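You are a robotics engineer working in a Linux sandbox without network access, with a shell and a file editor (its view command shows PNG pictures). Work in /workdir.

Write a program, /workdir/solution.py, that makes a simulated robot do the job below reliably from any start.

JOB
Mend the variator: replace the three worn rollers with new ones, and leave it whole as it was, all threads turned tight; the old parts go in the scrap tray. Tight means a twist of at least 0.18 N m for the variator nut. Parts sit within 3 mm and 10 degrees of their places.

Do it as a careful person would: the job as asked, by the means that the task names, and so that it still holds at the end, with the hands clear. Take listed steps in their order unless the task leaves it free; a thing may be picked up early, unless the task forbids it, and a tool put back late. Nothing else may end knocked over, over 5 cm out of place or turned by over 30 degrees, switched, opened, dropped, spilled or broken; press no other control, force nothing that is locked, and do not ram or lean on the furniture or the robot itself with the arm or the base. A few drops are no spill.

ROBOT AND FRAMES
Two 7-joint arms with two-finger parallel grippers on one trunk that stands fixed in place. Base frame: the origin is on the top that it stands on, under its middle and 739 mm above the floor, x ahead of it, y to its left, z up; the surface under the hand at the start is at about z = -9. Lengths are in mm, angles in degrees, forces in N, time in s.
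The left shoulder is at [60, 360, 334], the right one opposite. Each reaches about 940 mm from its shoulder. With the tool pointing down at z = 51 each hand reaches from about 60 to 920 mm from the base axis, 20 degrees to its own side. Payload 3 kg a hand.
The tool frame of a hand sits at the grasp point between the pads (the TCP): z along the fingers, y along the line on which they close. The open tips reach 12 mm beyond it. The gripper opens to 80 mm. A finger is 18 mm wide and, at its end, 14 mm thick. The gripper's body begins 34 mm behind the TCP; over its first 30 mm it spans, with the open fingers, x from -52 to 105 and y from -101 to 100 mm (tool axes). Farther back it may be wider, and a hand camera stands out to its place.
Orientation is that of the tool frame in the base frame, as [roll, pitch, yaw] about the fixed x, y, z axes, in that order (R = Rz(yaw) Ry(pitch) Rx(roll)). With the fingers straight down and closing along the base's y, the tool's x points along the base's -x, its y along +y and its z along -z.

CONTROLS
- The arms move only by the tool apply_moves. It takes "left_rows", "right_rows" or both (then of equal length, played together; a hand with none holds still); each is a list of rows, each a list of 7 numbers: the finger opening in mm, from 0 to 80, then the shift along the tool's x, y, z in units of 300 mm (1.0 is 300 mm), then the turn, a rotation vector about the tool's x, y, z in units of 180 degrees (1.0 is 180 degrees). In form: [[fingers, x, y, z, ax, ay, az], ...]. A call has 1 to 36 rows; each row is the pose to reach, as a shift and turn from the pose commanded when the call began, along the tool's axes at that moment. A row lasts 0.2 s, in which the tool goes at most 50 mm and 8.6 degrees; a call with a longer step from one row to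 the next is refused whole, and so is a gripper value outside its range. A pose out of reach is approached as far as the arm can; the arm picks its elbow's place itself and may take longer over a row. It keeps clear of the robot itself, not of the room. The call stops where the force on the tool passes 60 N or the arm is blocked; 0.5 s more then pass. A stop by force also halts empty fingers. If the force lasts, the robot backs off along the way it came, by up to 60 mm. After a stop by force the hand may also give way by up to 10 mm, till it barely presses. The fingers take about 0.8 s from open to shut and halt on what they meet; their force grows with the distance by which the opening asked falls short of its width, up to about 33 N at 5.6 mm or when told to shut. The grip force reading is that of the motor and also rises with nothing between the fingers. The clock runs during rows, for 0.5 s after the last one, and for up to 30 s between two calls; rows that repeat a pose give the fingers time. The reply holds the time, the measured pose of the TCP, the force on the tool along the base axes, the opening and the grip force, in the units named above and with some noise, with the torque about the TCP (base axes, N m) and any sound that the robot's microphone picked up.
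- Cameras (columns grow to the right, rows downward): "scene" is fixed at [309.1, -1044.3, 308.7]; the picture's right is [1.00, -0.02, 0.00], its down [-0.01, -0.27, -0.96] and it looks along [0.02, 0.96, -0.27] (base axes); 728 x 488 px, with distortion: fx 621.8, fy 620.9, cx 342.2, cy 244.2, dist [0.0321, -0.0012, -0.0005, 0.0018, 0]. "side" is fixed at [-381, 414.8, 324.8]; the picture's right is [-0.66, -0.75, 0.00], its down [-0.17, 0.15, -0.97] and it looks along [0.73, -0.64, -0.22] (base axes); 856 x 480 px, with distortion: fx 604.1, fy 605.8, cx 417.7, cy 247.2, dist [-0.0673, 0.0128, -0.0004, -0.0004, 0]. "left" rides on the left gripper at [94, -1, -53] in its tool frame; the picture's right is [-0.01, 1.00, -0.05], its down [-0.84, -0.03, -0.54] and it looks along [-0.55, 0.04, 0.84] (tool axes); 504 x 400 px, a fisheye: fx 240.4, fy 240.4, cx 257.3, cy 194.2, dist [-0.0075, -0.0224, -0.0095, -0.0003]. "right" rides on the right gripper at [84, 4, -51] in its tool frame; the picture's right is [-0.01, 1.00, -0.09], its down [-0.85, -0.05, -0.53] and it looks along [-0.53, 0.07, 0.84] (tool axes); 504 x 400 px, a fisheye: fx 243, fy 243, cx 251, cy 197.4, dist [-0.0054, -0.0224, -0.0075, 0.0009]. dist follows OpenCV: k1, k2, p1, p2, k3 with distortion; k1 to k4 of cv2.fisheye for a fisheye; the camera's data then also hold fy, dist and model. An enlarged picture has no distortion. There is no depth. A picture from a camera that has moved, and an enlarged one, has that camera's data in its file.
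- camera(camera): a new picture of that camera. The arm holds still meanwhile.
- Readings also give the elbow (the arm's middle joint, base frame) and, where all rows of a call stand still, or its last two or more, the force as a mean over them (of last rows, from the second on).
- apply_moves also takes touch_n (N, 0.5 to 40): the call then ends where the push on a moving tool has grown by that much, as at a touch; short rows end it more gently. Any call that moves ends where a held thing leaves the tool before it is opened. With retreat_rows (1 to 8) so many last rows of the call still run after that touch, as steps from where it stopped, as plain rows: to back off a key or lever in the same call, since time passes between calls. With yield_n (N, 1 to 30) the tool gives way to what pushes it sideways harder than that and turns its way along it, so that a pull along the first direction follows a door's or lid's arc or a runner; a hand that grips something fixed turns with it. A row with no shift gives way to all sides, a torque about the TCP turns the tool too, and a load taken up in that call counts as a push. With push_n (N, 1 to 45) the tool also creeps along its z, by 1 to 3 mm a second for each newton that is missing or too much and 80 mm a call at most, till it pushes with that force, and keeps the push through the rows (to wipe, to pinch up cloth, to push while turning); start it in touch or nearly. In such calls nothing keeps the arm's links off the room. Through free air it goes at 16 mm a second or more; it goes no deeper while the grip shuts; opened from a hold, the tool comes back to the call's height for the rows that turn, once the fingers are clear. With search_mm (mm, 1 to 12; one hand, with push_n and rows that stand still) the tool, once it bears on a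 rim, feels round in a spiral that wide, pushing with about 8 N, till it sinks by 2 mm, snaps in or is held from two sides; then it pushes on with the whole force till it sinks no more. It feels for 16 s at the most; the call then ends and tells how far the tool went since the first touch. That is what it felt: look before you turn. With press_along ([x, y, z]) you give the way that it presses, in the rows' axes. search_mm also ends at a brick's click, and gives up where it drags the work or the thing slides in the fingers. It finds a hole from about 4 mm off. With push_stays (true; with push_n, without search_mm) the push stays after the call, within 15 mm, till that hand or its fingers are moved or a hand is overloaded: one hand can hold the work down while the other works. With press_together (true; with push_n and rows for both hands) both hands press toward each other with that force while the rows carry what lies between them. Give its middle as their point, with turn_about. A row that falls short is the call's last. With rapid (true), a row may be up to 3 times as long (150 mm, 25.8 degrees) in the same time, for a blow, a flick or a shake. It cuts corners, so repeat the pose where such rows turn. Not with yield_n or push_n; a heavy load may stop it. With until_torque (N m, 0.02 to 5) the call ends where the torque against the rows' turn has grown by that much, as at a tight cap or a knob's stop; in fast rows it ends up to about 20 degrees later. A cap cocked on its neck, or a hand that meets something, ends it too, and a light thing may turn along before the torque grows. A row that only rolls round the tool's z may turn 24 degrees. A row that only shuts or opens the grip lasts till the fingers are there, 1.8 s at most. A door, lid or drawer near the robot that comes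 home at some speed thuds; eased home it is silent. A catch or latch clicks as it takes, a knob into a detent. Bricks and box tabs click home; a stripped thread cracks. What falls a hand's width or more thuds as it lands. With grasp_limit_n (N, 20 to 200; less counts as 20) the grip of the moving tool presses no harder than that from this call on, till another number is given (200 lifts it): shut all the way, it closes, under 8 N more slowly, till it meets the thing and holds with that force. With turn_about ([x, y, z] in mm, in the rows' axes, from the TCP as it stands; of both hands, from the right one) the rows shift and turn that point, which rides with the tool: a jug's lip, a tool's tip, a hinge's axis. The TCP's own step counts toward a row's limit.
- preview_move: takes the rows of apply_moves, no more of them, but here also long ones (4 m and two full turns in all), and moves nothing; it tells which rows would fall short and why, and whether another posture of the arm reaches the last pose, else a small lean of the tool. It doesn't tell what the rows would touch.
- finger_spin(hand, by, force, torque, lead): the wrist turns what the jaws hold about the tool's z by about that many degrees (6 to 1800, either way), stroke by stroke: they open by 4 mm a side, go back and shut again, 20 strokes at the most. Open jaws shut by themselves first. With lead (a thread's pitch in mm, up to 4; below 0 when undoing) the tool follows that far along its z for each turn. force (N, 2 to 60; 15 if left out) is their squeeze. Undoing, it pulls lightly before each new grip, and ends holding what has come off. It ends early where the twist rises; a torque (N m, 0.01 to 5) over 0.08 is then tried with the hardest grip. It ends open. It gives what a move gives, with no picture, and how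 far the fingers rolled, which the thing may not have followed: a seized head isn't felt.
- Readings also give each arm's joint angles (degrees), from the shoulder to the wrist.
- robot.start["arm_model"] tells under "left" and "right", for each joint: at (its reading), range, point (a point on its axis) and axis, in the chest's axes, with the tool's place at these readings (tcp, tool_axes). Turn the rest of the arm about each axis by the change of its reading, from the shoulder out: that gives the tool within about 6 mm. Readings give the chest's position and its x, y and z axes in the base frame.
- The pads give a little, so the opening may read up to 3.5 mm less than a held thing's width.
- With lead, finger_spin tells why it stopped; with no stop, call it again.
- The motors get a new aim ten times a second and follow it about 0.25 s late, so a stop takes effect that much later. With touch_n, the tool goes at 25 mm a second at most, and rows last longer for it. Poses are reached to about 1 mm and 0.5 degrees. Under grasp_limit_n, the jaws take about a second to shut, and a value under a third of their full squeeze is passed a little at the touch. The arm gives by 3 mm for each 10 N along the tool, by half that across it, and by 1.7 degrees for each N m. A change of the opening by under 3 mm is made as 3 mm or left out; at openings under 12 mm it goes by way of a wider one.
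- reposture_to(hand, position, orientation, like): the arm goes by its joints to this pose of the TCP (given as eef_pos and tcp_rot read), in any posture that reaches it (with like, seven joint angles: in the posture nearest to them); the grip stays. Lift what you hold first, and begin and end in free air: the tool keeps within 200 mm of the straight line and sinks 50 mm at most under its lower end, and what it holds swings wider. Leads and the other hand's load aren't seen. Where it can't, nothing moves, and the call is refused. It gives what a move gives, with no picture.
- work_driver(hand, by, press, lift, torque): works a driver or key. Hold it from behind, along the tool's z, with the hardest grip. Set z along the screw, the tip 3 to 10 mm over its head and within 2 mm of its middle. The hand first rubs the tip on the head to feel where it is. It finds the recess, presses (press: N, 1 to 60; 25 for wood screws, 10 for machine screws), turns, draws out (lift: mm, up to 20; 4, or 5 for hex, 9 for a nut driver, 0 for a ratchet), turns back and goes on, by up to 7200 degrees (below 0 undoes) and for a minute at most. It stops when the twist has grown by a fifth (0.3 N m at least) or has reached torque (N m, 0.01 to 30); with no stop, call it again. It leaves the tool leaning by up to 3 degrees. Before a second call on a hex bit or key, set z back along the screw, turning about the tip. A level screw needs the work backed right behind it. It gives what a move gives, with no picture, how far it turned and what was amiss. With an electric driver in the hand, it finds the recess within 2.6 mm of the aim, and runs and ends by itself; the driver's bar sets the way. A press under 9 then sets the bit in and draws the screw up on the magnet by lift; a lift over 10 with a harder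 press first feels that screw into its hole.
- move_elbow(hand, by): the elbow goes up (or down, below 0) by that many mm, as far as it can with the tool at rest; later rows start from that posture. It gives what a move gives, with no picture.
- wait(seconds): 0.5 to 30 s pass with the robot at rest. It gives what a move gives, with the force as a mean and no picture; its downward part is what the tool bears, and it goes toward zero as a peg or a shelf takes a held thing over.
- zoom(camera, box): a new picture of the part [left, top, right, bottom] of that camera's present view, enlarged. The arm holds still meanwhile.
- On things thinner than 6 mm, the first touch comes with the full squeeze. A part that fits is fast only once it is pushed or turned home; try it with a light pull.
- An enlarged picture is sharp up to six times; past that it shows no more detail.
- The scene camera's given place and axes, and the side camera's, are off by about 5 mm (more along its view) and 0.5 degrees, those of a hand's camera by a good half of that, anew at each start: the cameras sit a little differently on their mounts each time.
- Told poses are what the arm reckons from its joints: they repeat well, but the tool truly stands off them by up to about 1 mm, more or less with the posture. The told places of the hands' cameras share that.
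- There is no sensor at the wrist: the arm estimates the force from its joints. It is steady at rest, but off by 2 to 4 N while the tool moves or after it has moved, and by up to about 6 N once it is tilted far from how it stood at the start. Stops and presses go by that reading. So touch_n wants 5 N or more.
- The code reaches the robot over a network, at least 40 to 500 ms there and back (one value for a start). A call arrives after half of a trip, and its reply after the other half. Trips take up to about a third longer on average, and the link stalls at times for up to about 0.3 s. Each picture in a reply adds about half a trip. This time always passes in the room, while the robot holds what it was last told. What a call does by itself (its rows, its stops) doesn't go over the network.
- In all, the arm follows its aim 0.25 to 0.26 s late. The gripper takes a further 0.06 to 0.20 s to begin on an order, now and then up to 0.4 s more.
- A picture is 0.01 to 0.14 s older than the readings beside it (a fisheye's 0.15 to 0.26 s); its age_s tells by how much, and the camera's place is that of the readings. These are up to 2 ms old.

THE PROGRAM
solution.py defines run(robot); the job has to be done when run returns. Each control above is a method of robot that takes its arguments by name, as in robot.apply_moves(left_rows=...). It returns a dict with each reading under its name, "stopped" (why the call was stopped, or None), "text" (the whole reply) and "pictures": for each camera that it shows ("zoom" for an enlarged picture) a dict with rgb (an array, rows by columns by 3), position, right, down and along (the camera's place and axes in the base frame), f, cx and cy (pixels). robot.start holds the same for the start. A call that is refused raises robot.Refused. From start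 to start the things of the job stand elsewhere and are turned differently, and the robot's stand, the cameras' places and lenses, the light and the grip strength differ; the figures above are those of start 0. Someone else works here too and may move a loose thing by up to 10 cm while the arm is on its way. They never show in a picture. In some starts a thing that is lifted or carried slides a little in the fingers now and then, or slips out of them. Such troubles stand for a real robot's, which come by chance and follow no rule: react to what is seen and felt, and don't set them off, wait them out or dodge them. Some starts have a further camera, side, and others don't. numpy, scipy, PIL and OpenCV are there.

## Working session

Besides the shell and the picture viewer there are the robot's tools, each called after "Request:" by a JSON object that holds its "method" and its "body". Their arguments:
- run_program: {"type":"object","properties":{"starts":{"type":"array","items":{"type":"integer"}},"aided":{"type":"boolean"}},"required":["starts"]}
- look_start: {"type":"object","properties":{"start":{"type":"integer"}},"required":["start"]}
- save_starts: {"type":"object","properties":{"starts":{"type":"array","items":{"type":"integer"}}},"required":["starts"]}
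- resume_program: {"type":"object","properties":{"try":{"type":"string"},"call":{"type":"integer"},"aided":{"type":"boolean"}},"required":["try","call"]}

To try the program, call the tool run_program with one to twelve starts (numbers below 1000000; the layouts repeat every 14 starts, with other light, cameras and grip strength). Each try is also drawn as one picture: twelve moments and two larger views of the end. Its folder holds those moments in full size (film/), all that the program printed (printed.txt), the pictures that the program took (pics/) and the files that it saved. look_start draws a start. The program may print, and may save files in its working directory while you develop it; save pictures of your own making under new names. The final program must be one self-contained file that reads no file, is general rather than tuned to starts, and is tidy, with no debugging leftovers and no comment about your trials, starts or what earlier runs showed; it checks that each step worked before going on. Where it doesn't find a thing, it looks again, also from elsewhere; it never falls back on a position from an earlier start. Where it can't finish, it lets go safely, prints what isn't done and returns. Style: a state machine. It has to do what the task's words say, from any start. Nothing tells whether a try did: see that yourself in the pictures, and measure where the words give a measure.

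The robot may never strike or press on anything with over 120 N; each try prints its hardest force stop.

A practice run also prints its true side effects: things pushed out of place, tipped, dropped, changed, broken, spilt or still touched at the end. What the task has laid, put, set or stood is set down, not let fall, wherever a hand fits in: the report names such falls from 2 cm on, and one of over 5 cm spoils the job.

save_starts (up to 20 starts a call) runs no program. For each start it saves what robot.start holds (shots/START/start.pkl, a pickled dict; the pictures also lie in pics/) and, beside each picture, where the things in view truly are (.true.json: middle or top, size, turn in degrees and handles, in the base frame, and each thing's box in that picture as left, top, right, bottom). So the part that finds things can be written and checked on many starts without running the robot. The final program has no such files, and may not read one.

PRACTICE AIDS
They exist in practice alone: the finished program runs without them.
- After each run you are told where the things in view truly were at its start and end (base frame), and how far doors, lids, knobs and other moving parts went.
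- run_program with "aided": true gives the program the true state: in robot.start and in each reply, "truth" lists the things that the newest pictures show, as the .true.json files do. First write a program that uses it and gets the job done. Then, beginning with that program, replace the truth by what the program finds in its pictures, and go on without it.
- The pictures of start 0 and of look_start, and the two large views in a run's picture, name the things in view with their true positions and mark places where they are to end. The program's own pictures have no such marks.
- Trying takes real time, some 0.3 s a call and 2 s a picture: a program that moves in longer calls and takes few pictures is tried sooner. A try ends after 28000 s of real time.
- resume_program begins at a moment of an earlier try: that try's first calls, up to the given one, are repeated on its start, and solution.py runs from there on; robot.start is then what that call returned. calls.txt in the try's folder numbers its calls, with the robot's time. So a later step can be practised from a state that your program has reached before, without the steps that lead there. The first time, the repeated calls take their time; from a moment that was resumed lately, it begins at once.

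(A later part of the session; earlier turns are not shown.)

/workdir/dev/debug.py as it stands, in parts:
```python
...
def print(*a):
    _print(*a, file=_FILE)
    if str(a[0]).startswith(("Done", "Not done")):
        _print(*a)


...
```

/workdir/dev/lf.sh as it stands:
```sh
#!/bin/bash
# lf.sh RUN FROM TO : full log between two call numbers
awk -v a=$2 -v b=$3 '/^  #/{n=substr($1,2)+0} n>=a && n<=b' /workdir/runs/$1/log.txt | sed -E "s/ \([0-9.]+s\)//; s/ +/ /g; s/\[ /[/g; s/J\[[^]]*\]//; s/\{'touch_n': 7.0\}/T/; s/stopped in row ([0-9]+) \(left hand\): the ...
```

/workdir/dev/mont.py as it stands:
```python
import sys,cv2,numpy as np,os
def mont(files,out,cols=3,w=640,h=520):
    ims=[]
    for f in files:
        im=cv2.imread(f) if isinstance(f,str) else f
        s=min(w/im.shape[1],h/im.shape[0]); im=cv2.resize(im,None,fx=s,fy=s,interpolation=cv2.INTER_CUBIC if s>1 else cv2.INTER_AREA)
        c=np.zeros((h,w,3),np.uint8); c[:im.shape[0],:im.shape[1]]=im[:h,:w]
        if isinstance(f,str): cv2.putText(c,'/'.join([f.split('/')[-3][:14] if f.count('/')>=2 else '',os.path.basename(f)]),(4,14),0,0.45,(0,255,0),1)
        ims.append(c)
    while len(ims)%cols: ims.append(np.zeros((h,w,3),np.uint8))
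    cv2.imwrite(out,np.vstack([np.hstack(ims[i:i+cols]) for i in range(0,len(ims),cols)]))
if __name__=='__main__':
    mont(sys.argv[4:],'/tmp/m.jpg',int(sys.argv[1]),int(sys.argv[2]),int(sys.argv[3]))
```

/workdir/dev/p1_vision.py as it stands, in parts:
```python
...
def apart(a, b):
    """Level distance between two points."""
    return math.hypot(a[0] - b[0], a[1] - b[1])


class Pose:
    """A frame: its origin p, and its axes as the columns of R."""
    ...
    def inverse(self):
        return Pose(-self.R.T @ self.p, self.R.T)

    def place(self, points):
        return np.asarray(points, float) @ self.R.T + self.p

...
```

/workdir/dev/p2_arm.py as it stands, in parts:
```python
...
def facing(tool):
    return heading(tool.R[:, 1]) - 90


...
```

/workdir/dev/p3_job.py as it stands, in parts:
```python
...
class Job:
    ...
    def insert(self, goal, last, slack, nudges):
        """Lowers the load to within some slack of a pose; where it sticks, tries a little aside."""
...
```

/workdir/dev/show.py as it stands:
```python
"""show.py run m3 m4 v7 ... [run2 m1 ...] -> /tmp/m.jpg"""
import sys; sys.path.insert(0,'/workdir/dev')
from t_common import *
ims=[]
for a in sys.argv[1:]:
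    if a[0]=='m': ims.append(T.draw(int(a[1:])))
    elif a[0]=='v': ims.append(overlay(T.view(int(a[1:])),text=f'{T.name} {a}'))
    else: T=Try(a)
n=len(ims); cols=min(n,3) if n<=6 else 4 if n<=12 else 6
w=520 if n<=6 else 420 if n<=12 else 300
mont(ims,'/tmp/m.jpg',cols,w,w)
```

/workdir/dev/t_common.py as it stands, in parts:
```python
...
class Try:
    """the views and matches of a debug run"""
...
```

Request:
{"method": "run_program", "body": {"starts": [0,2,3,11,12], "aided": true}}

```text
start 0: the program ran to its end; ended at 355 s after 275 calls; force stops 0; side effects: none; picture: runs/018_start0/film.png
truly, at the start (base frame, mm): variator pulley middle [221.0, -129.0, 37.0], turned -48.0 degrees; cream roller middle [242.0, -152.0, 35.0], turned -48.0 degrees; cream roller middle [243.0, 121.0, 9.0], turned -177.0 degrees; cream roller middle [227.0, 211.0, 9.0], turned -3.0 degrees; cream roller middle [228.0, 159.0, 9.0], turned -160.0 degrees; ramp plate middle [221.0, -129.0, 50.0], turned -48.0 degrees; starter gear middle [221.0, -129.0, 63.0], turned -48.0 degrees; thick washer middle [221.0, -129.0, 69.0], turned -48.0 degrees; variator nut middle [221.0, -129.0, 76.0], turned -48.0 degrees; worn roller middle [211.0, -159.0, 35.0], turned -108.0 degrees; scrap tray top [370.0, -458.0, -6.0], turned -103.0 degrees; red towel middle [646.0, -456.0, 11.0], its own corners [[659.0, -456.0, -8.0], [536.0, -414.0, -6.0], [621.0, -529.0, -5.0], [717.0, -460.0, -9.0]], 20% lying open; variator leaflet middle [610.0, -95.0, 118.0], turned -78.0 degrees; scrap tray middle [370.0, -458.0, 7.0], turned -103.0 degrees; black rag middle [530.0, 188.0, 8.0], its own corners [[580.0, 234.0, 3.0], [536.0, 219.0, -9.0], [564.0, 198.0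, 15.0], [577.0, 185.0, -9.0]], 23% lying open; blue roller board middle [329.0, 138.0, 0.0], turned -76.0 degrees
truly, at the end (base frame, mm): variator pulley middle [221.0, -129.0, 37.0], turned -47.0 degrees; cream roller middle [242.0, -152.0, 35.0], turned -47.0 degrees; cream roller middle [243.0, 121.0, 9.0], turned -177.0 degrees; cream roller middle [230.0, -98.0, 35.0], turned 73.0 degrees; cream roller middle [227.0, 211.0, 9.0], turned -3.0 degrees; cream roller middle [189.0, -136.0, 35.0], turned -167.0 degrees; cream roller middle [228.0, 159.0, 9.0], turned -160.0 degrees; ramp plate middle [384.0, -72.0, -1.0], turned 19.0 degrees; starter gear middle [338.0, -280.0, -5.0], turned 23.0 degrees; thick washer middle [284.0, -22.0, -7.0], turned -26.0 degrees; variator nut middle [197.0, 6.0, -5.0], turned 21.0 degrees; worn roller middle [199.0, -106.0, 35.0], turned 133.0 degrees; worn roller middle [211.0, -159.0, 35.0], turned -107.0 degrees; worn roller middle [290.0, 44.0, 9.0], turned -70.0 degrees; scrap tray top [370.0, -458.0, -6.0], turned -103.0 degrees; blue roller board middle [329.0, 138.0, 0.0], turned -76.0 degrees
Not done: the worn rollers are not all in the scrap tray; the new rollers are not all in their seats; not back on the shaft: plate, gear, washer, nut; the nut is not tightened.

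start 2: the program ran to its end; ended at 1341 s after 891 calls; force stops 0; side effects: none; picture: runs/018_start2/film.png
truly, at the start (base frame, mm): variator pulley middle [303.0, -273.0, 37.0], turned -140.0 degrees; cream roller middle [280.0, -293.0, 36.0], turned -140.0 degrees; cream roller middle [247.0, 66.0, 10.0], turned -173.0 degrees; cream roller middle [249.0, 37.0, 10.0], turned -163.0 degrees; cream roller middle [242.0, 112.0, 10.0], turned -173.0 degrees; ramp plate middle [303.0, -273.0, 50.0], turned -140.0 degrees; starter gear middle [303.0, -273.0, 62.0], turned -140.0 degrees; thick washer middle [303.0, -273.0, 69.0], turned -140.0 degrees; variator nut middle [303.0, -273.0, 75.0], turned -140.0 degrees; worn roller middle [309.0, -304.0, 36.0], turned -80.0 degrees; scrap tray top [380.0, -498.0, -4.0], turned -93.0 degrees; variator leaflet middle [586.0, -221.0, 134.0], turned -86.0 degrees; black rag middle [564.0, 69.0, 10.0], its own corners [[620.0, 109.0, 5.0], [574.0, 100.0, -7.0], [599.0, 75.0, 17.0], [611.0, 60.0, -7.0]], 23% lying open; scrap tray middle [380.0, -498.0, 9.0], turned -93.0 degrees; red towel middle [595.0, -585.0, 13.0], its own corners [[608.0, -586.0, -6.0], [491.0, -529.0, -4.0], [561.0, -654.0, -3.0], [665.0, -597.0, -7.0]], 20% lying open; blue roller board middle [329.0, 47.0, 2.0], turned -83.0 degrees
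truly, at the end (base frame, mm): variator pulley middle [375.0, -199.0, 37.0], turned -140.0 degrees; cream roller middle [352.0, -219.0, 36.0], turned -140.0 degrees; cream roller middle [370.0, -168.0, 36.0], turned 100.0 degrees; cream roller middle [404.0, -209.0, 36.0], turned -20.0 degrees; cream roller middle [398.0, -180.0, 36.0], turned 40.0 degrees; cream roller middle [346.0, -188.0, 36.0], turned -20.0 degrees; cream roller middle [381.0, -229.0, 36.0], turned 100.0 degrees; ramp plate middle [375.0, -199.0, 50.0], turned -140.0 degrees; starter gear middle [375.0, -199.0, 62.0], turned -145.0 degrees; thick washer middle [375.0, -199.0, 69.0], turned -154.0 degrees; variator nut middle [375.0, -199.0, 75.0], turned 80.0 degrees; worn roller middle [358.0, -463.0, 6.0], turned 111.0 degrees; worn roller middle [365.0, -480.0, 6.0], turned -69.0 degrees; worn roller middle [345.0, -437.0, 6.0], turned -88.0 degrees; scrap tray top [380.0, -498.0, -4.0], turned -93.0 degrees; variator leaflet middle [586.0, -221.0, 134.0], turned -86.0 degrees
Not done: the nut is not tightened.

start 3: the program ran to its end; ended at 628 s after 322 calls; force stops 0; side effects: va worn0 is still touched; va worn2 was dropped, not set down; picture: runs/018_start3/film.png
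truly, at the start (base frame, mm): variator pulley middle [310.0, -182.0, 44.0], turned -120.0 degrees; cream roller middle [217.0, 185.0, 15.0], turned -162.0 degrees; cream roller middle [201.0, 215.0, 15.0], turned -177.0 degrees; cream roller middle [293.0, -153.0, 42.0], turned 120.0 degrees; cream roller middle [205.0, 116.0, 15.0], turned -177.0 degrees; ramp plate middle [310.0, -182.0, 57.0], turned -120.0 degrees; starter gear middle [310.0, -182.0, 70.0], turned -120.0 degrees; thick washer middle [310.0, -182.0, 77.0], turned -120.0 degrees; variator nut middle [310.0, -182.0, 84.0], turned -120.0 degrees; scrap tray top [384.0, -371.0, 1.0], turned -70.0 degrees; variator leaflet middle [592.0, -64.0, 131.0], turned -84.0 degrees; red towel middle [618.0, -441.0, 17.0], its own corners [[632.0, -440.0, -3.0], [508.0, -400.0, 0.0], [594.0, -514.0, 1.0], [690.0, -444.0, -3.0]], 20% lying open; scrap tray middle [384.0, -371.0, 15.0], turned -70.0 degrees; black rag middle [498.0, 202.0, 13.0], its own corners [[549.0, 250.0, 9.0], [504.0, 234.0, -3.0], [532.0, 213.0, 20.0], [546.0, 200.0, -3.0]], 23% lying open; blue roller board middle [288.0, 139.0, 6.0], turned -87.0 degrees
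truly, at the end (base frame, mm): variator pulley middle [340.0, -153.0, 44.0], turned -120.0 degrees; cream roller middle [324.0, -181.0, 42.0], turned -120.0 degrees; cream roller middle [217.0, 185.0, 15.0], turned -162.0 degrees; cream roller middle [373.0, -153.0, 42.0], turned 1.0 degrees; cream roller middle [201.0, 215.0, 15.0], turned -177.0 degrees; cream roller middle [323.0, -124.0, 42.0], turned 120.0 degrees; cream roller middle [205.0, 116.0, 15.0], turned -177.0 degrees; ramp plate middle [218.0, -59.0, 5.0], turned -106.0 degrees; starter gear middle [224.0, 82.0, 10.0], turned -97.0 degrees; thick washer middle [340.0, 63.0, 8.0], turned -103.0 degrees; variator nut middle [358.0, -13.0, 1.0], turned 140.0 degrees; worn roller middle [334.0, 116.0, 178.0], turned -70.0 degrees; worn roller middle [393.0, -402.0, 11.0], turned 113.0 degrees; worn roller middle [452.0, -19.0, 4.0], turned 57.0 degrees; scrap tray top [384.0, -372.0, 1.0], turned -70.0 degrees; blue roller board middle [288.0, 139.0, 6.0], turned -87.0 degrees
Not done: the worn rollers are not all in the scrap tray; the new rollers are not all in their seats; not back on the shaft: plate, gear, washer, nut; the nut is not tightened.

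start 11: the program ran to its end; ended at 815 s after 523 calls; force stops 0; side effects: none; picture: runs/018_start11/film.png
truly, at the start (base frame, mm): variator pulley middle [160.0, -135.0, 40.0], turned -87.0 degrees; cream roller middle [212.0, 229.0, 13.0], turned -175.0 degrees; cream roller middle [216.0, 182.0, 13.0], turned -175.0 degrees; cream roller middle [201.0, 138.0, 13.0], turned -170.0 degrees; ramp plate middle [160.0, -135.0, 53.0], turned -87.0 degrees; starter gear middle [160.0, -135.0, 65.0], turned -87.0 degrees; thick washer middle [160.0, -135.0, 72.0], turned -87.0 degrees; variator nut middle [160.0, -135.0, 81.0], turned 43.0 degrees; scrap tray top [355.0, -344.0, -1.0], turned -91.0 degrees; variator leaflet middle [589.0, -73.0, 132.0], turned -88.0 degrees; scrap tray middle [355.0, -344.0, 12.0], turned -91.0 degrees; black rag middle [543.0, 209.0, 12.0], its own corners [[595.0, 254.0, 7.0], [550.0, 240.0, -5.0], [577.0, 218.0, 19.0], [591.0, 204.0, -5.0]], 23% lying open; red towel middle [639.0, -439.0, 15.0], its own corners [[652.0, -439.0, -4.0], [530.0, -393.0, -2.0], [611.0, -510.0, -1.0], [710.0, -444.0, -4.0]], 20% lying open
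truly, at the end (base frame, mm): variator pulley middle [258.0, -74.0, 40.0], turned -78.0 degrees; cream roller middle [264.0, -105.0, 38.0], turned -78.0 degrees; cream roller middle [252.0, -44.0, 38.0], turned -78.0 degrees; cream roller middle [281.0, -54.0, 38.0], turned 42.0 degrees; cream roller middle [288.0, -84.0, 38.0], turned 162.0 degrees; cream roller middle [229.0, -65.0, 38.0], turned 162.0 degrees; cream roller middle [235.0, -95.0, 38.0], turned 42.0 degrees; ramp plate middle [396.0, -40.0, 3.0], turned -15.0 degrees; starter gear middle [383.0, 130.0, 8.0], turned -23.0 degrees; thick washer middle [338.0, 87.0, 6.0], turned -107.0 degrees; variator nut middle [247.0, 84.0, 8.0], turned -40.0 degrees; worn roller middle [351.0, -377.0, 8.0], turned 113.0 degrees; worn roller middle [354.0, -349.0, 8.0], turned 113.0 degrees; worn roller middle [352.0, -315.0, 8.0], turned 113.0 degrees; scrap tray top [355.0, -344.0, -1.0], turned -91.0 degrees; variator leaflet middle [589.0, -73.0, 132.0], turned -88.0 degrees
Not done: not back on the shaft: plate, gear, washer, nut; the nut is not tightened.

start 12: the program ran to its end; ended at 844 s after 611 calls; force stops 1, the hardest at 60 N; side effects: none; picture: runs/018_start12/film.png
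truly, at the start (base frame, mm): variator pulley middle [280.0, -88.0, 42.0], turned -117.0 degrees; cream roller middle [240.0, 260.0, 16.0], turned 166.0 degrees; cream roller middle [229.0, 215.0, 16.0], turned -10.0 degrees; cream roller middle [251.0, 305.0, 16.0], turned 166.0 degrees; ramp plate middle [280.0, -88.0, 55.0], turned -117.0 degrees; starter gear middle [280.0, -88.0, 67.0], turned -117.0 degrees; thick washer middle [280.0, -88.0, 74.0], turned -117.0 degrees; variator nut middle [280.0, -88.0, 83.0], turned 170.0 degrees; scrap tray top [324.0, -326.0, 2.0], turned -64.0 degrees; variator leaflet middle [603.0, -18.0, 122.0], turned -94.0 degrees; black rag middle [544.0, 287.0, 15.0], its own corners [[600.0, 326.0, 10.0], [554.0, 317.0, -1.0], [579.0, 293.0, 22.0], [590.0, 277.0, -1.0]], 23% lying open; red towel middle [568.0, -367.0, 18.0], its own corners [[581.0, -369.0, -1.0], [465.0, -310.0, 1.0], [533.0, -436.0, 2.0], [638.0, -381.0, -1.0]], 20% lying open; blue roller board middle [310.0, 214.0, 7.0], turned -104.0 degrees; scrap tray middle [324.0, -326.0, 15.0], turned -64.0 degrees
truly, at the end (base frame, mm): variator pulley middle [293.0, -85.0, 42.0], turned -115.0 degrees; cream roller middle [280.0, -113.0, 41.0], turned -115.0 degrees; cream roller middle [311.0, -110.0, 41.0], turned -53.0 degrees; cream roller middle [306.0, -58.0, 41.0], turned -115.0 degrees; cream roller middle [323.0, -83.0, 41.0], turned 5.0 degrees; cream roller middle [275.0, -60.0, 41.0], turned 125.0 degrees; cream roller middle [263.0, -88.0, 41.0], turned 6.0 degrees; ramp plate middle [293.0, -86.0, 55.0], turned -114.0 degrees; starter gear middle [293.0, -85.0, 67.0], turned -102.0 degrees; thick washer middle [293.0, -86.0, 74.0], turned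 -108.0 degrees; variator nut middle [300.0, 50.0, 3.0], turned -160.0 degrees; worn roller middle [312.0, -303.0, 11.0], turned 111.0 degrees; worn roller middle [335.0, -355.0, 11.0], turned 111.0 degrees; worn roller middle [327.0, -331.0, 11.0], turned 111.0 degrees; scrap tray top [324.0, -328.0, 2.0], turned -65.0 degrees; blue roller board middle [310.0, 214.0, 7.0], turned -104.0 degrees
Not done: not back on the shaft: nut; the nut is not tightened.
```

```bash
cd /workdir; cat > dev/st.sh <<'E'
#!/bin/bash
# st.sh RUN... : states (abbreviated) with setbacks and their call numbers
for r in "$@"; do for d in /workdir/runs/$r*; do echo "== $(basename $d)"; awk '/^  #/{n=substr($1,2)+0} /^[A-Z_]+$/{if($1!="RECOVER"){split($1,a,"_"); printf "%s ", tolower(substr(a[1],1,4))}; next} /^[A-Z]/{printf "[%d %s] ", n, $0}' $d/log.txt | sed 's/make surv \(slid \)\?meas surv undo lay take lay take lay take lay insp find/…/; s/the //g'; echo; done; done
E
chmod +x dev/st.sh; dev/st.sh 018
```

```text
== 018_start0
… extr scra [189 SCRAP: left arm does not reach [ 355. -418.  126.]] scra [207 SCRAP: left arm does not reach [ 355. -418.  126.]] scra [225 SCRAP: left arm does not reach [ 355. -418.  126.]] scra [243 SCRAP: left arm does not reach [ 355. -418.  126.]] scra [261 SCRAP: left arm does not reach [ 355. -418.  126.]] [275 Not done: worn rollers are not all in scrap tray; new rollers are not all in their seats; not back on shaft: plate, gear, washer, nut; nut is not tightened.] 
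== 018_start11
… extr scra extr scra extr scra hunt fetc seat insp fetc seat insp hunt fetc [372 FETCH: new roller is not where it was] hunt fetc seat insp fetc [499 FETCH: plate is not where it was] hunt fetc [510 FETCH: fingers find no way to plate] fetc [512 FETCH: fingers find no way to plate] fetc [514 FETCH: fingers find no way to plate] fetc [516 FETCH: fingers find no way to plate] fetc [518 FETCH: fingers find no way to plate] [523 Not done: not back on shaft: plate, gear, washer, nut; nut is not tightened.] 
== 018_start12
… extr scra extr scra extr scra hunt fetc seat [261 SEAT_ROLLER: new roller does not go into its place] seat insp fetc seat insp fetc seat insp fetc put fetc put fetc put fetc put [477 PUT_ON: nut does not go into its place] put [499 PUT_ON: nut does not go into its place] lay fetc put [539 PUT_ON: nut does not go into its place] put [559 PUT_ON: nut does not go into its place] lay fetc put [599 PUT_ON: nut does not go into its place] [611 Not done: not back on shaft: nut; nut is not tightened.] 
== 018_start2
… extr scra extr scra extr scra hunt fetc [287 FETCH: fingers met something beside new roller] fetc seat insp fetc [323 FETCH: fingers met something beside new roller] fetc [335 FETCH: fingers met something beside new roller] fetc lay fetc seat insp hunt fetc seat insp fetc put fetc put fetc put fetc put [560 PUT_ON: nut does not go into its place] put [584 PUT_ON: nut does not go into its place] lay fetc put [627 PUT_ON: nut does not go into its place] put [633 PUT_ON: nut has shifted in fingers] lay fetc put run tigh [698 TIGHTEN: nut is not tight yet] run tigh [724 TIGHTEN: nut is not tight yet] run tigh [760 TIGHTEN: nut is not tight yet] run tigh [786 TIGHTEN: nut is not tight yet] run tigh [886 TIGHTEN: nut is not tight yet] [891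 Not done: nut is not tightened.] 
== 018_start3
… extr scra extr scra extr scra [230 SCRAP: scrap tray is not where it was] find scra [242 SCRAP: scrap tray is not where it was] find scra [254 SCRAP: scrap tray is not where it was] find scra [269 SCRAP: scrap tray is not where it was] [271 The worn roller was dropped.] insp hunt find fetc scra [306 SCRAP: scrap tray is not where it was] [314 LEAVE: place for worn roller is not flat] [321 LEAVE: place for worn roller is not flat] [322 Not done: worn rollers are not all in scrap tray; new rollers are not all in their seats; not back on shaft: plate, gear, washer, nut; nut is not tightened.] 
```

```bash
cd /workdir && awk '/^  #/{n=substr($1,2)+0} n>=170 && n<=189' runs/018_start0/log.txt | sed -E 's/ +/ /g; s/F\[[^]]*\]//' | cut -c1-190; dev/lf.sh 018_start3 160 310 | grep -E 'tray|^[A-Z].*:|left the|slid|heard|ound' | head -30
```

```text
 #170 l apply4 t283.8 [ 249.9 -121.9 59.2] y13.1 l28.1 w17.7  Mz0.03 J[97, 34, -36, 123, 61, 56, 30] {'touch_n': 7.0} 
 #171 l apply4 t285.3 [ 249.6 -121.6 54.1] y12.6 l28.1 w17.7  Mz0.01 J[97, 34, -35, 123, 61, 56, 30] {'touch_n': 7.0} 
 #172 l apply2 t286.6 [ 249.7 -121.7 54.3] y12.6 l28.1 w13.3  Mz0.0 J[97, 34, -35, 123, 61, 56, 30] 
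 #173 l apply6 t288.4 [ 249.3 -122.2 84.6] y12.6 l28.1 w13.3  Mz-0.09 J[98, 30, -37, 124, 57, 57, 33] 
SCRAP
 #174 l apply6 t290.3 [ 299.6 -122.4 190.4] y12.8 l28.0 w13.3  Mz0.01 J[98, 21, -44, 119, 44, 67, 41] 
 #175 reposture_to REFUSED it found no way there; nothing moved
 #176 l repos0 t293.9 [ 355.2 -160.4 190.1] y110.8 l36.0 w13.3  Mz0.0 J[41, 18, 28, 131, 64, -7, 110] 
 #177 preview: row 1, 2, 3 (row 1: the arm would meet the other arm; short by 116.0 mm and 0.0 degrees; another
 #178 reposture_to REFUSED it found no way there; nothing moved
 #179 reposture_to REFUSED it found no way there; nothing moved
 #180 reposture_to REFUSED it found no way there; nothing moved
 #181 l repos0 t295.5 [ 355. -160.5 190. ] y110.8 l36.0 w13.3  Mz0.01 J[41, 18, 28, 131, 64, -7, 110] 
 #182 preview: row 1, 2, 3 (row 1: the arm would meet the other arm; short by 116.0 mm and 0.0 degrees; another
 #183 reposture_to REFUSED it found no way there; nothing moved
 #184 reposture_to REFUSED it found no way there; nothing moved
 #185 reposture_to REFUSED it found no way there; nothing moved
 #186 l repos0 t297.1 [ 355. -160.5 190. ] y110.8 l36.0 w13.3  Mz0.01 J[41, 18, 28, 131, 64, -7, 110] 
 #187 preview: row 1, 2, 3 (row 1: the arm would meet the other arm; short by 116.0 mm and 0.0 degrees; another
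 #188 reposture_to REFUSED it found no way there; nothing moved
 #189 reposture_to REFUSED it found no way there; nothing moved
SCRAP: the left arm does not reach [ 355. -418. 126.]
RECOVER
 tray 0.68 [385. -372.5 -3.1] 111
 tray 0.66 [382.5 -375. -3.1] 111
 tray 0.61 [385. -377.5 -3.1] 111
 tray 0.51 [387.5 -377.5 -3.1] 111
SCRAP: the scrap tray is not where it was
 tray 0.69 [385. -375. -3.1] 111
 tray 0.5 [387.5 -377.5 -3.1] 111
SCRAP: the scrap tray is not where it was
 tray 0.69 [385. -372.5 -3.1] 111
 tray 0.5 [387.5 -377.5 -3.1] 111
SCRAP: the scrap tray is not where it was
 tray 0.68 [385. -375. -3.1] 111
 #264 l repos0 t516.6 [381.3 -156.4 191.5] y124.2 l25.3 w0.0 F[-1.7 -0.4 -1.6] Mz-0.07  stopped (left hand): the held thing left the tool; the commanded pose is no ['hear
 tray 0.48 [387.5 -377.5 -3.1] 111
SCRAP: the scrap tray is not where it was
 tray 0.67 [385. -372.5 -3.1] 111
 tray 0.49 [387.5 -377.5 -3.1] 111
SCRAP: the scrap tray is not where it was
```

```bash
cd /workdir && cat > dev/held.py <<'E'
"""held.py RUN : true place of whatever is between the fingers, in the tool frame"""
import sys; sys.path.insert(0,'/workdir/dev')
from t_common import *
T=Try(sys.argv[1])
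for i,v in enumerate(T.views):
    tool=Pose(*v['tool'])
    for t in v['truth']:
        if 'centre' in t and np.linalg.norm(t['centre']-tool.p)<30 and (len(sys.argv)<3 or sys.argv[2] in t['name']):
            print(f"v{i} #{v['call']}",t['name'],tool.inverse().place(t['centre']).round(1),'yaw',round((facing(tool)-t['yaw'])%360),'tilt',t.get('tilt'),'w',v['width'])
E
python3 dev/held.py 018_start3; grep '#264 ' runs/018_start3/log.txt; dev/lf.sh 018_start3 255 265 120; python3 -c "
import pickle; print(pickle.load(open('shots/0/start.pkl','rb'))['arm_model']['left']['range'])"
```

```text
v28 #193 worn roller [-10.9  -1.   15.2] yaw 1 tilt 86 w 13.8
v30 #214 worn roller [-10.8  -0.3  15.7] yaw 0 tilt 88 w 13.8
v32 #231 worn roller [-12.2  -0.2  19.1] yaw 360 tilt 90 w 13.5
v33 #238 worn roller [-12.4  -0.5  19.1] yaw 0 tilt 90 w 13.5
v34 #243 worn roller [-12.6  -0.5  19.1] yaw 360 tilt 90 w 13.5
v35 #250 worn roller [-13.3  -0.2  18.7] yaw 0 tilt 90 w 13.5
v36 #255 worn roller [-12.5   0.1  18.4] yaw 360 tilt 90 w 13.5
v37 #262 worn roller [-13.2  -0.3  18.5] yaw 0 tilt 90 w 13.5
v44 #307 worn roller [-5.3 -0.3 10.1] yaw 359 tilt 90 w 13.8
  #264 l repos0 t516.6 [ 381.3 -156.4  191.5] y124.2 l25.3 w0.0 F[-1.7 -0.4 -1.6] Mz-0.07 J[22, 19, 33, 129, -41, 12, -146]  stopped (left hand): the held thing left the tool; the commanded pose is no ['heard: thud']
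 #256 a2 t496.5 [376.6 -347.1 131. ] y113.9 l25.0 w13.5 F[-2. -0.1 -1.4] Mz0.05  
 #257 a2 t497.7 [376.5 -347.2 132.2] y113.9 l25.0 w13.5 F[-1.9 -0.2 -1.6] Mz-0.03  
FIND_TRAY
 #258 a9 t500.2 [370. -160.8 189.8] y113.9 l24.9 w13.5 F[-0.8 -0.5 -1.2] Mz-0.22  
 #259 l repos0 t506.2 [369.8 -96.9 374.4] y-0.1 l32.9 w13.5 F[-0.6 1.1 0.1] Mz-0.05  
 #261 a3 t508.0 [370. -96.7 373.7] y0.1 l33.1 w13.5 F[-0.7 0.6 1.3] Mz-0.16  
 tray 0.68 [385. -375. -3.1] 111
SCRAP
 #263 a3 t511.2 [369.9 -96.7 373.7] y0.1 l33.1 w13.5 F[-0.6 0.6 1.4] Mz-0.16  
 #264 l repos0 t516.6 [381.3 -156.4 191.5] y124.2 l25.3 w0.0 F[-1.7 -0.4 -1.6] Mz-0.07  stopped (left hand): the held th
 #265 l repos0 t523.8 [369.6 -159.8 190.3] y114.0 l25.0 w0.0 F[-0.6 -0.5 -1.8] Mz0.05  
[[-164.0, 164.0], [-99.0, 99.0], [-164.0, 164.0], [6.0, 174.0], [-164.0, 164.0], [-33.0, 179.0], [-209.0, 119.0]]
```

```bash
cd /workdir && dev/lf.sh 018_start3 205 210 110;  dev/lf.sh 018_start3 220 231 110; python3 dev/show.py 018_start3 v30 v32 v33
```

```text
 #205 a4 t391.2 [354.6 -125.7 72.2] y60.2 l28.4 w17.7 F[-0.9 0. 0. ] Mz0.0  T 
 #206 a4 t392.8 [354.6 -126.3 66.6] y60.6 l27.9 w17.7 F[-0.6 0.4 0. ] Mz-0.16  T 
 #207 a4 t394.7 [354.4 -126.3 60.7] y60.6 l27.9 w17.7 F[-1.1 0.5 -0.3] Mz-0.03  T STOP4
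 #208 a2 t396.1 [354.4 -126.3 60.7] y60.6 l27.9 w13.8 F[-1.2 0.4 -0.1] Mz-0.05  
 #209 a6 t398.1 [354.3 -126.2 90.4] y60.6 l27.9 w13.8 F[-0.5 -0.5 -0.3] Mz-0.21  
SCRAP
 #210 a5 t399.9 [354.3 -125.9 190.8] y60.3 l27.9 w13.8 F[-0.8 -0.5 -0.6] Mz-0.25  
 #220 a14 t427.3 [310. -151.3 131.3] y-179.4 l28.2 w20.8 F[-0.2 0. -2. ] Mz-0.08  
 #221 v31 m34 variator<visit_seat 0.80 at [339. -152.6 -3.4] off [-0.7 -0.6 -0.3] yaw -119.5 tilt 0.2
 #222 a2 t429.1 [310. -151.6 131.5] y-179.5 l28.2 w17.7 F[-0.1 0. -1.8] Mz-0.09  
 #223 a5 t431.0 [309.5 -153.2 77.1] y-179.5 l27.8 w17.7 F[-0.8 1.8 -0.7] Mz-0.24  
 #224 a4 t432.7 [309.1 -153.1 72.5] y-179.5 l28.2 w17.7 F[-0.8 1.1 -1.5] Mz-0.16  T 
 #225 a5 t434.4 [308.3 -152.9 65.5] y-179.5 l27.8 w17.7 F[-0.3 1.2 -0.7] Mz-0.04  T 
 #226 a4 t436.0 [309.8 -152.1 61.7] y-179.4 l28.0 w17.7 F[-0.4 0.7 -2. ] Mz-0.16  T 
 #227 a2 t437.5 [309.7 -152.1 61.6] y-179.4 l28.0 w13.5 F[-0.3 0.8 -1.9] Mz-0.18  
 #228 a6 t439.5 [310.4 -152.6 91.3] y-179.4 l28.0 w13.5 F[-1. 1.4 -1. ] Mz-0.37  
SCRAP
 #230 a14 t443.4 [375. -352.8 131.5] y113.6 l25.0 w13.5 F[-0.2 0.1 -1.1] Mz-0.19  
 tray 0.51 [387.5 -377.5 -3.1] 111
SCRAP: the scrap tray is not where it was
RECOVER
```

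View /tmp/m.jpg

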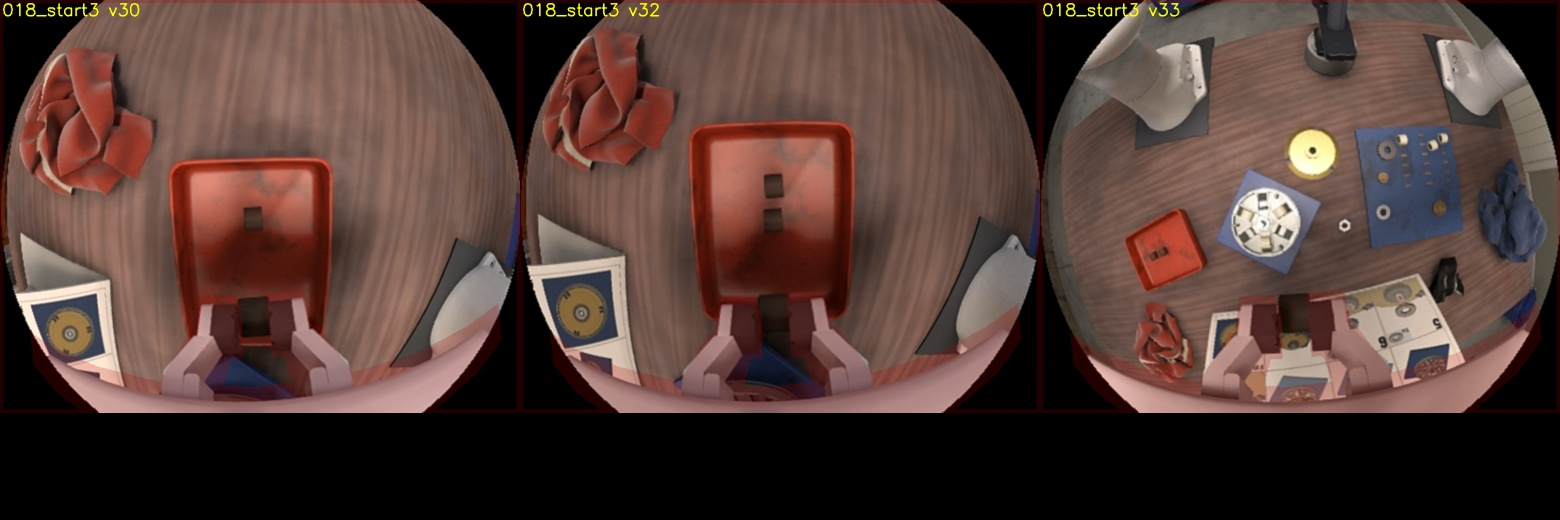

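```bash
cd /workdir && cat > dev/moves.py <<'E'
"""moves.py RUN... : things whose true place jumped between two views while not in the hand"""
import sys; sys.path.insert(0,'/workdir/dev')
from t_common import *
for r in sys.argv[1:]:
  for d in sorted(glob.glob(f'/workdir/runs/{r}*')):
    T=Try(d); last={}
    for i,v in enumerate(T.views):
        tool=Pose(*v['tool'])
        for t in v['truth']:
            if 'centre' not in t or 'roller' in t['name'] and 'board' not in t['name']: continue
            c=np.array(t['centre']); o=last.get(t['name'])
            if o and apart(c,o[0])>3 and abs(c[2]-o[0][2])<12 and (c[2]<25 or t['name'] in('variator pulley','variator leaflet')):
                print(T.name,t['name'],f"#{o[1]}->#{v['call']}",o[0],c,o[2],t['yaw'])
            last[t['name']]=(c,v['call'],t['yaw'])
E
python3 dev/moves.py 018; dev/lf.sh 018_start11 300 523 150| grep -E '^[A-Z]| m[0-9]+ ' | grep -v -E 'inspect|variator<|RECOVER' | awk '!/hunt 0\.[0-3]/' | head -60
```

```text
 #305 v77 m83 load<seat_roller 0.86 at [252.2 -44.1 104.9] off [-0.5 -0.1 0.6] yaw 102.1 tilt 0.5
INSPECT
HUNT
 #326 v82 m92 lying<hunt 0.42 at [293.6 90.7 3.6] off [4.2 -2.1 -0. ] yaw 90.0 tilt 0.0
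 #327 v83 m93 lying<hunt 0.72 at [291.8 90.4 3.6] off [2.4 -2.4 0. ] yaw 1.7 tilt 0.0
 #328 v84 m94 lying<hunt 0.89 at [200.8 137.8 3.6] off [3.1 -6.7 0. ] yaw 9.6 tilt 0.0
 #329 v85 m95 lying<hunt 0.54 at [200.6 139.3 3.6] off [2.9 -5.2 -0. ] yaw 0.1 tilt 0.0
 #340 v96 m106 lying<hunt 0.42 at [557. -19.1 -5. ] off [-2.8 -3.8 -0. ] yaw -13.6 tilt 0.0
 #342 v98 m108 lying<hunt 0.47 at [621.3 56.5 -5. ] off [0.3 1.3 -0. ] yaw 27.1 tilt 0.0
 #343 v99 m109 lying<hunt 0.41 at [613.9 54.5 -5. ] off [-7.1 -0.8 0. ] yaw 0.0 tilt 0.0
 #346 v102 m112 lying<hunt 0.61 at [632.7 -61.6 -5. ] off [11.7 -8.7 -0. ] yaw 0.3 tilt 0.0
 #352 v108 m118 lying<hunt 0.41 at [703.8 -74.4 -5. ] off [7.6 11.5 -0. ] yaw 1.8 tilt 0.0
 #360 v116 m126 lying<hunt 0.59 at [-247.7 -366.3 -5. ] off [-5.7 -7.6 0. ] yaw 28.0 tilt 0.0
 #367 v121 m130 lying<hunt 0.40 at [292.6 92.4 3.6] off [5.6 -0.4 -0. ] yaw 39.3 tilt 0.0
 #368 v122 m131 lying<hunt 0.85 at [291.6 94. 3.6] off [4.5 1.2 -0. ] yaw 1.0 tilt 0.0
FETCH
 #372 v123 m132 lying<fetch 0.40 at [291.3 93.4 3.6] off [-0.3 -0.6 0. ] yaw 1.0 tilt 0.0
FETCH: the new roller is not where it was
HUNT
 #379 v125 m133 lying<hunt 0.42 at [293.5 91.2 3.6] off [4.1 -4. -0. ] yaw 90.4 tilt 0.0
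 #380 v126 m134 lying<hunt 0.72 at [291.7 90.8 3.6] off [2.3 -4.3 0. ] yaw -1.9 tilt 0.0
 #383 v129 m137 lying<hunt 0.89 at [200.7 138.3 3.6] off [3. -6.3 0. ] yaw 10.1 tilt 0.0
 #384 v130 m138 lying<hunt 0.55 at [200.2 139.4 3.6] off [2.5 -5.1 -0. ] yaw -0.0 tilt 0.0
 #395 v141 m149 lying<hunt 0.43 at [556.4 -18.6 -5. ] off [-3.4 -5.6 0. ] yaw -11.9 tilt 0.0
 #397 v143 m151 lying<hunt 0.49 at [620.6 56.9 -5. ] off [-0.4 1.7 0. ] yaw 29.5 tilt 0.0
 #398 v144 m152 lying<hunt 0.42 at [627.1 58.3 -5. ] off [6.1 3.1 0. ] yaw 0.6 tilt 0.0
 #401 v147 m155 lying<hunt 0.60 at [632. -61.4 -5. ] off [11.1 -10.8 0. ] yaw 1.1 tilt 0.0
 #413 v159 m167 lying<hunt 0.40 at [-108.1 -411.9 -5. ] off [-0.1 -3.9 -0. ] yaw 37.5 tilt 0.0
 #415 v161 m169 lying<hunt 0.59 at [-248.2 -367.3 -5. ] off [-6.1 -8.6 0. ] yaw 27.7 tilt 0.0
 #422 v166 m173 lying<hunt 0.72 at [200.6 138.7 3.6] off [5.2 -1.1 0. ] yaw 9.0 tilt 0.0
 #424 v168 m175 lying<hunt 0.56 at [307.9 -2.7 -5. ] off [4.4 0.9 -0. ] yaw -79.1 tilt 0.0
 #428 v172 m179 lying<hunt 0.44 at [51.8 275.7 -5. ] off [-9.5 -0.6 -0. ] yaw -17.7 tilt 0.0
 #434 v178 m185 lying<hunt 0.53 at [562.9 77.3 -5. ] off [-1.6 7.9 0. ] yaw -89.7 tilt 0.0
 #437 v181 m188 lying<hunt 0.42 at [561.5 -48.2 -5. ] off [6.3 -2.2 -0. ] yaw 0.0 tilt 0.0
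 #438 v182 m189 lying<hunt 0.56 at [618.9 -5.4 -5. ] off [-4.5 2.9 0. ] yaw -15.3 tilt 0.0
 #439 v183 m190 lying<hunt 0.43 at [622.7 -6.7 -5. ] off [-0.7 1.6 0. ] yaw 1.3 tilt 0.0
 #440 v184 m191 lying<hunt 0.41 at [-8.3 -56.4 -5. ] off [-6.1 -5.7 0. ] yaw 27.8 tilt 0.0
 #442 v186 m193 lying<hunt 0.46 at [688.4 39.7 -5. ] off [6.3 -1.4 -0. ] yaw -20.6 tilt 0.0
 #444 v188 m195 lying<hunt 0.51 at [623.4 -122.4 -5. ] off [2.5 -8.3 -0. ] yaw -41.5 tilt 0.0
 #445 v189 m196 lying<hunt 0.42 at [630.4 -112.9 -5. ] off [9.4 1.2 -0. ] yaw 1.2 tilt 0.0
 #448 v192 m199 lying<hunt 0.73 at [-218.7 95.5 -5. ] off [-2.5 -2. 0. ] yaw 7.9 tilt 0.0
 #453 v197 m204 lying<hunt 0.60 at [-244.2 -32.7 -5. ] off [-2.2 -0.8 0. ] yaw -0.0 tilt 0.0
 #456 v200 m207 lying<hunt 0.56 at [-208.4 -227.5 -5. ] off [-4. -5.2 -0. ] yaw 32.5 tilt 0.0
 #457 v201 m208 lying<hunt 0.40 at [-209.5 -226.1 -5. ] off [-5.1 -3.8 0. ] yaw 4.9 tilt 0.0
 #463 v205 m211 lying<hunt 0.45 at [293. 88.6 3.6] off [3.6 -6.6 -0. ] yaw -54.1 tilt 0.0
 #464 v206 m212 lying<hunt 0.67 at [292.3 87.4 3.6] off [2.9 -7.8 0. ] yaw -3.0 tilt 0.0
 #465 v207 m213 lying<hunt 0.43 at [354.5 201.5 3.6] off [6.3 -6.6 -0. ] yaw -0.6 tilt 0.0
 #466 v208 m214 lying<hunt 0.42 at [354.6 204.5 3.6] off [6.4 -3.6 -0. ] yaw -0.0 tilt 0.0
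 #467 v209 m215 lying<hunt 0.94 at [201.3 138. 3.6] off [6. -13.6 0. ] yaw 9.5 tilt 0.0
FETCH
 #471 v210 m216 lying<fetch 0.80 at [201.1 137.6 3.6] off [-0.3 -0.4 0. ] yaw 10.0 tilt 0.0
SEAT_ROLLER
 #483 v212 m218 load<seat_roller 0.89 at [235.9 -94.8 104.5] off [0.2 -0.6 0.4] yaw -138.5 tilt 0.1
INSPECT
FETCH
 #499 v214 m226 lying<fetch 0.09 at [415.4 19.3 -5. ] off [-5.2 9. -0. ] yaw -60.5 tilt 0.0
FETCH: the plate is not where it was
HUNT
 #510 v218 m229 lying<hunt 0.83 at [396.3 -40.4 -5. ] off [-2.8 0.1 -0. ] yaw -15.3 tilt 0.0
FETCHTraceback (most recent call last):
  File "/workdir/dev/moves.py", line 14, in <module>
    last[t['name']]=(c,v['call'],t['yaw'])
                                 ~^^^^^^^
KeyError: 'yaw'
```

```bash
cd /workdir && sed -i "s/if 'centre' not in t or/if 'yaw' not in t or 'centre' not in t or/" dev/moves.py; python3 dev/moves.py 018 016; grep -B1 stuff runs/018_start11/log.txt | sed -E 's/ \([0-9.]+s\)//; s/ +/ /g; s/off.*//; s/sight_//' | grep -v '^--' | awk '/stuff/{print p " |" $0; p=""; next}{p=$0}' | head -18; python3 dev/show.py 018_start11 m94 m131 m215
```

```text
018_start11 variator pulley #10->#21 [ 160. -135.   40.] [259. -74.  40.] -87.0 -78.0
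018_start11 ramp plate #493->#499 [420.  10.   3.] [396. -40.   3.] -16.0 -15.0
018_start12 variator pulley #462->#482 [281. -90.  42.] [284. -88.  42.] -117.0 -117.0
018_start12 variator pulley #483->#508 [284. -88.  42.] [286. -85.  42.] -117.0 -116.0
018_start12 variator pulley #545->#568 [289. -85.  42.] [292. -83.  42.] -115.0 -115.0
018_start2 variator pulley #10->#21 [ 303. -273.   37.] [ 370. -199.   37.] -140.0 -140.0
018_start3 variator pulley #10->#19 [ 310. -182.   44.] [ 340. -152.   44.] -120.0 -120.0
016_start11 variator pulley #10->#20 [ 160. -135.   40.] [232. -87.  40.] -87.0 -77.0
016_start2 variator pulley #10->#20 [ 303. -273.   37.] [ 353. -222.   37.] -140.0 -140.0
016_start2 thick washer #520->#533 [406. -74.  -5.] [413. -75.  -5.] -100.0 -116.0
 #159 v25 m28 variator<visit_shaft score 0.77 at [258.6 -74.3 -4.8]  | stuff [155.6 125.6 98.8] 0.0 0.0
 #159 v25 m29 inspect<run score 0.67 at [ 264.9 -104.9 29.4]  | stuff [61.4 37.9 27.9] 0.24 0.04
 | stuff [184.4 152.2 126.9] -0.02 -0.06
 #159 v25 m30 inspect<run score 0.76 at [281.9 -53.8 29.4]  | stuff [51. 28.7 19.1] 0.31 0.11
 | stuff [145. 117.7 91.5] -0.01 0.01
 #159 v25 m31 inspect<run score 0.76 at [229.6 -64.8 29.4]  | stuff [71.7 43.3 33.2] 0.26 0.01
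 #227 v37 m38 lying<hunt score 0.73 at [291.8 90.4 3.6]  | stuff [159.7 112.5 73.6] 0.13 0.17
 #228 v38 m39 lying<hunt score 0.88 at [216.6 182.3 3.6]  | stuff [206.8 182.2 155.4] -0.08 -0.08
 #229 v39 m40 lying<hunt score 0.89 at [201. 137.8 3.6]  | stuff [229.3 207. 181.2] -0.11 -0.1
 #231 v41 m42 lying<hunt score 0.91 at [212.2 229.1 3.6]  | stuff [227.8 197.3 166.3] -0.07 -0.06
 #246 v56 m57 lying<hunt score 0.60 at [632.8 -61.5 -5. ]  | stuff [137.9 116. 102.4] -0.04 -0.11
 #258 v68 m69 lying<hunt score 0.66 at [-246.9 -367. -5. ]  | stuff [16.7 13.4 10.4] -0.04 -0.04
 #264 v70 m71 lying<fetch score 0.82 at [217.1 182.3 3.6]  | stuff [201. 163.3 131. ] -0.0 -0.02
 #285 v73 m74 variator<visit_shaft score 0.71 at [258.8 -74.4 -5. ]  | stuff [176.7 142.9 115.1] -0.0 -0.02
 #285 v73 m75 inspect<run score 0.56 at [ 265.7 -107.8 29.4]  | stuff [170.3 138.1 111.5] -0.0 -0.02
 #285 v73 m76 inspect<run score 0.69 at [288.3 -84.3 29.4]  | stuff [127.9 103.8 78.3] -0.01 0.04
 #285 v73 m77 inspect<run score 0.80 at [282.1 -54.2 29.4]  | stuff [52.3 44.8 39.4] -0.07 -0.11
 | stuff [166.2 133.9 106.5] 0.0 -0.01
```

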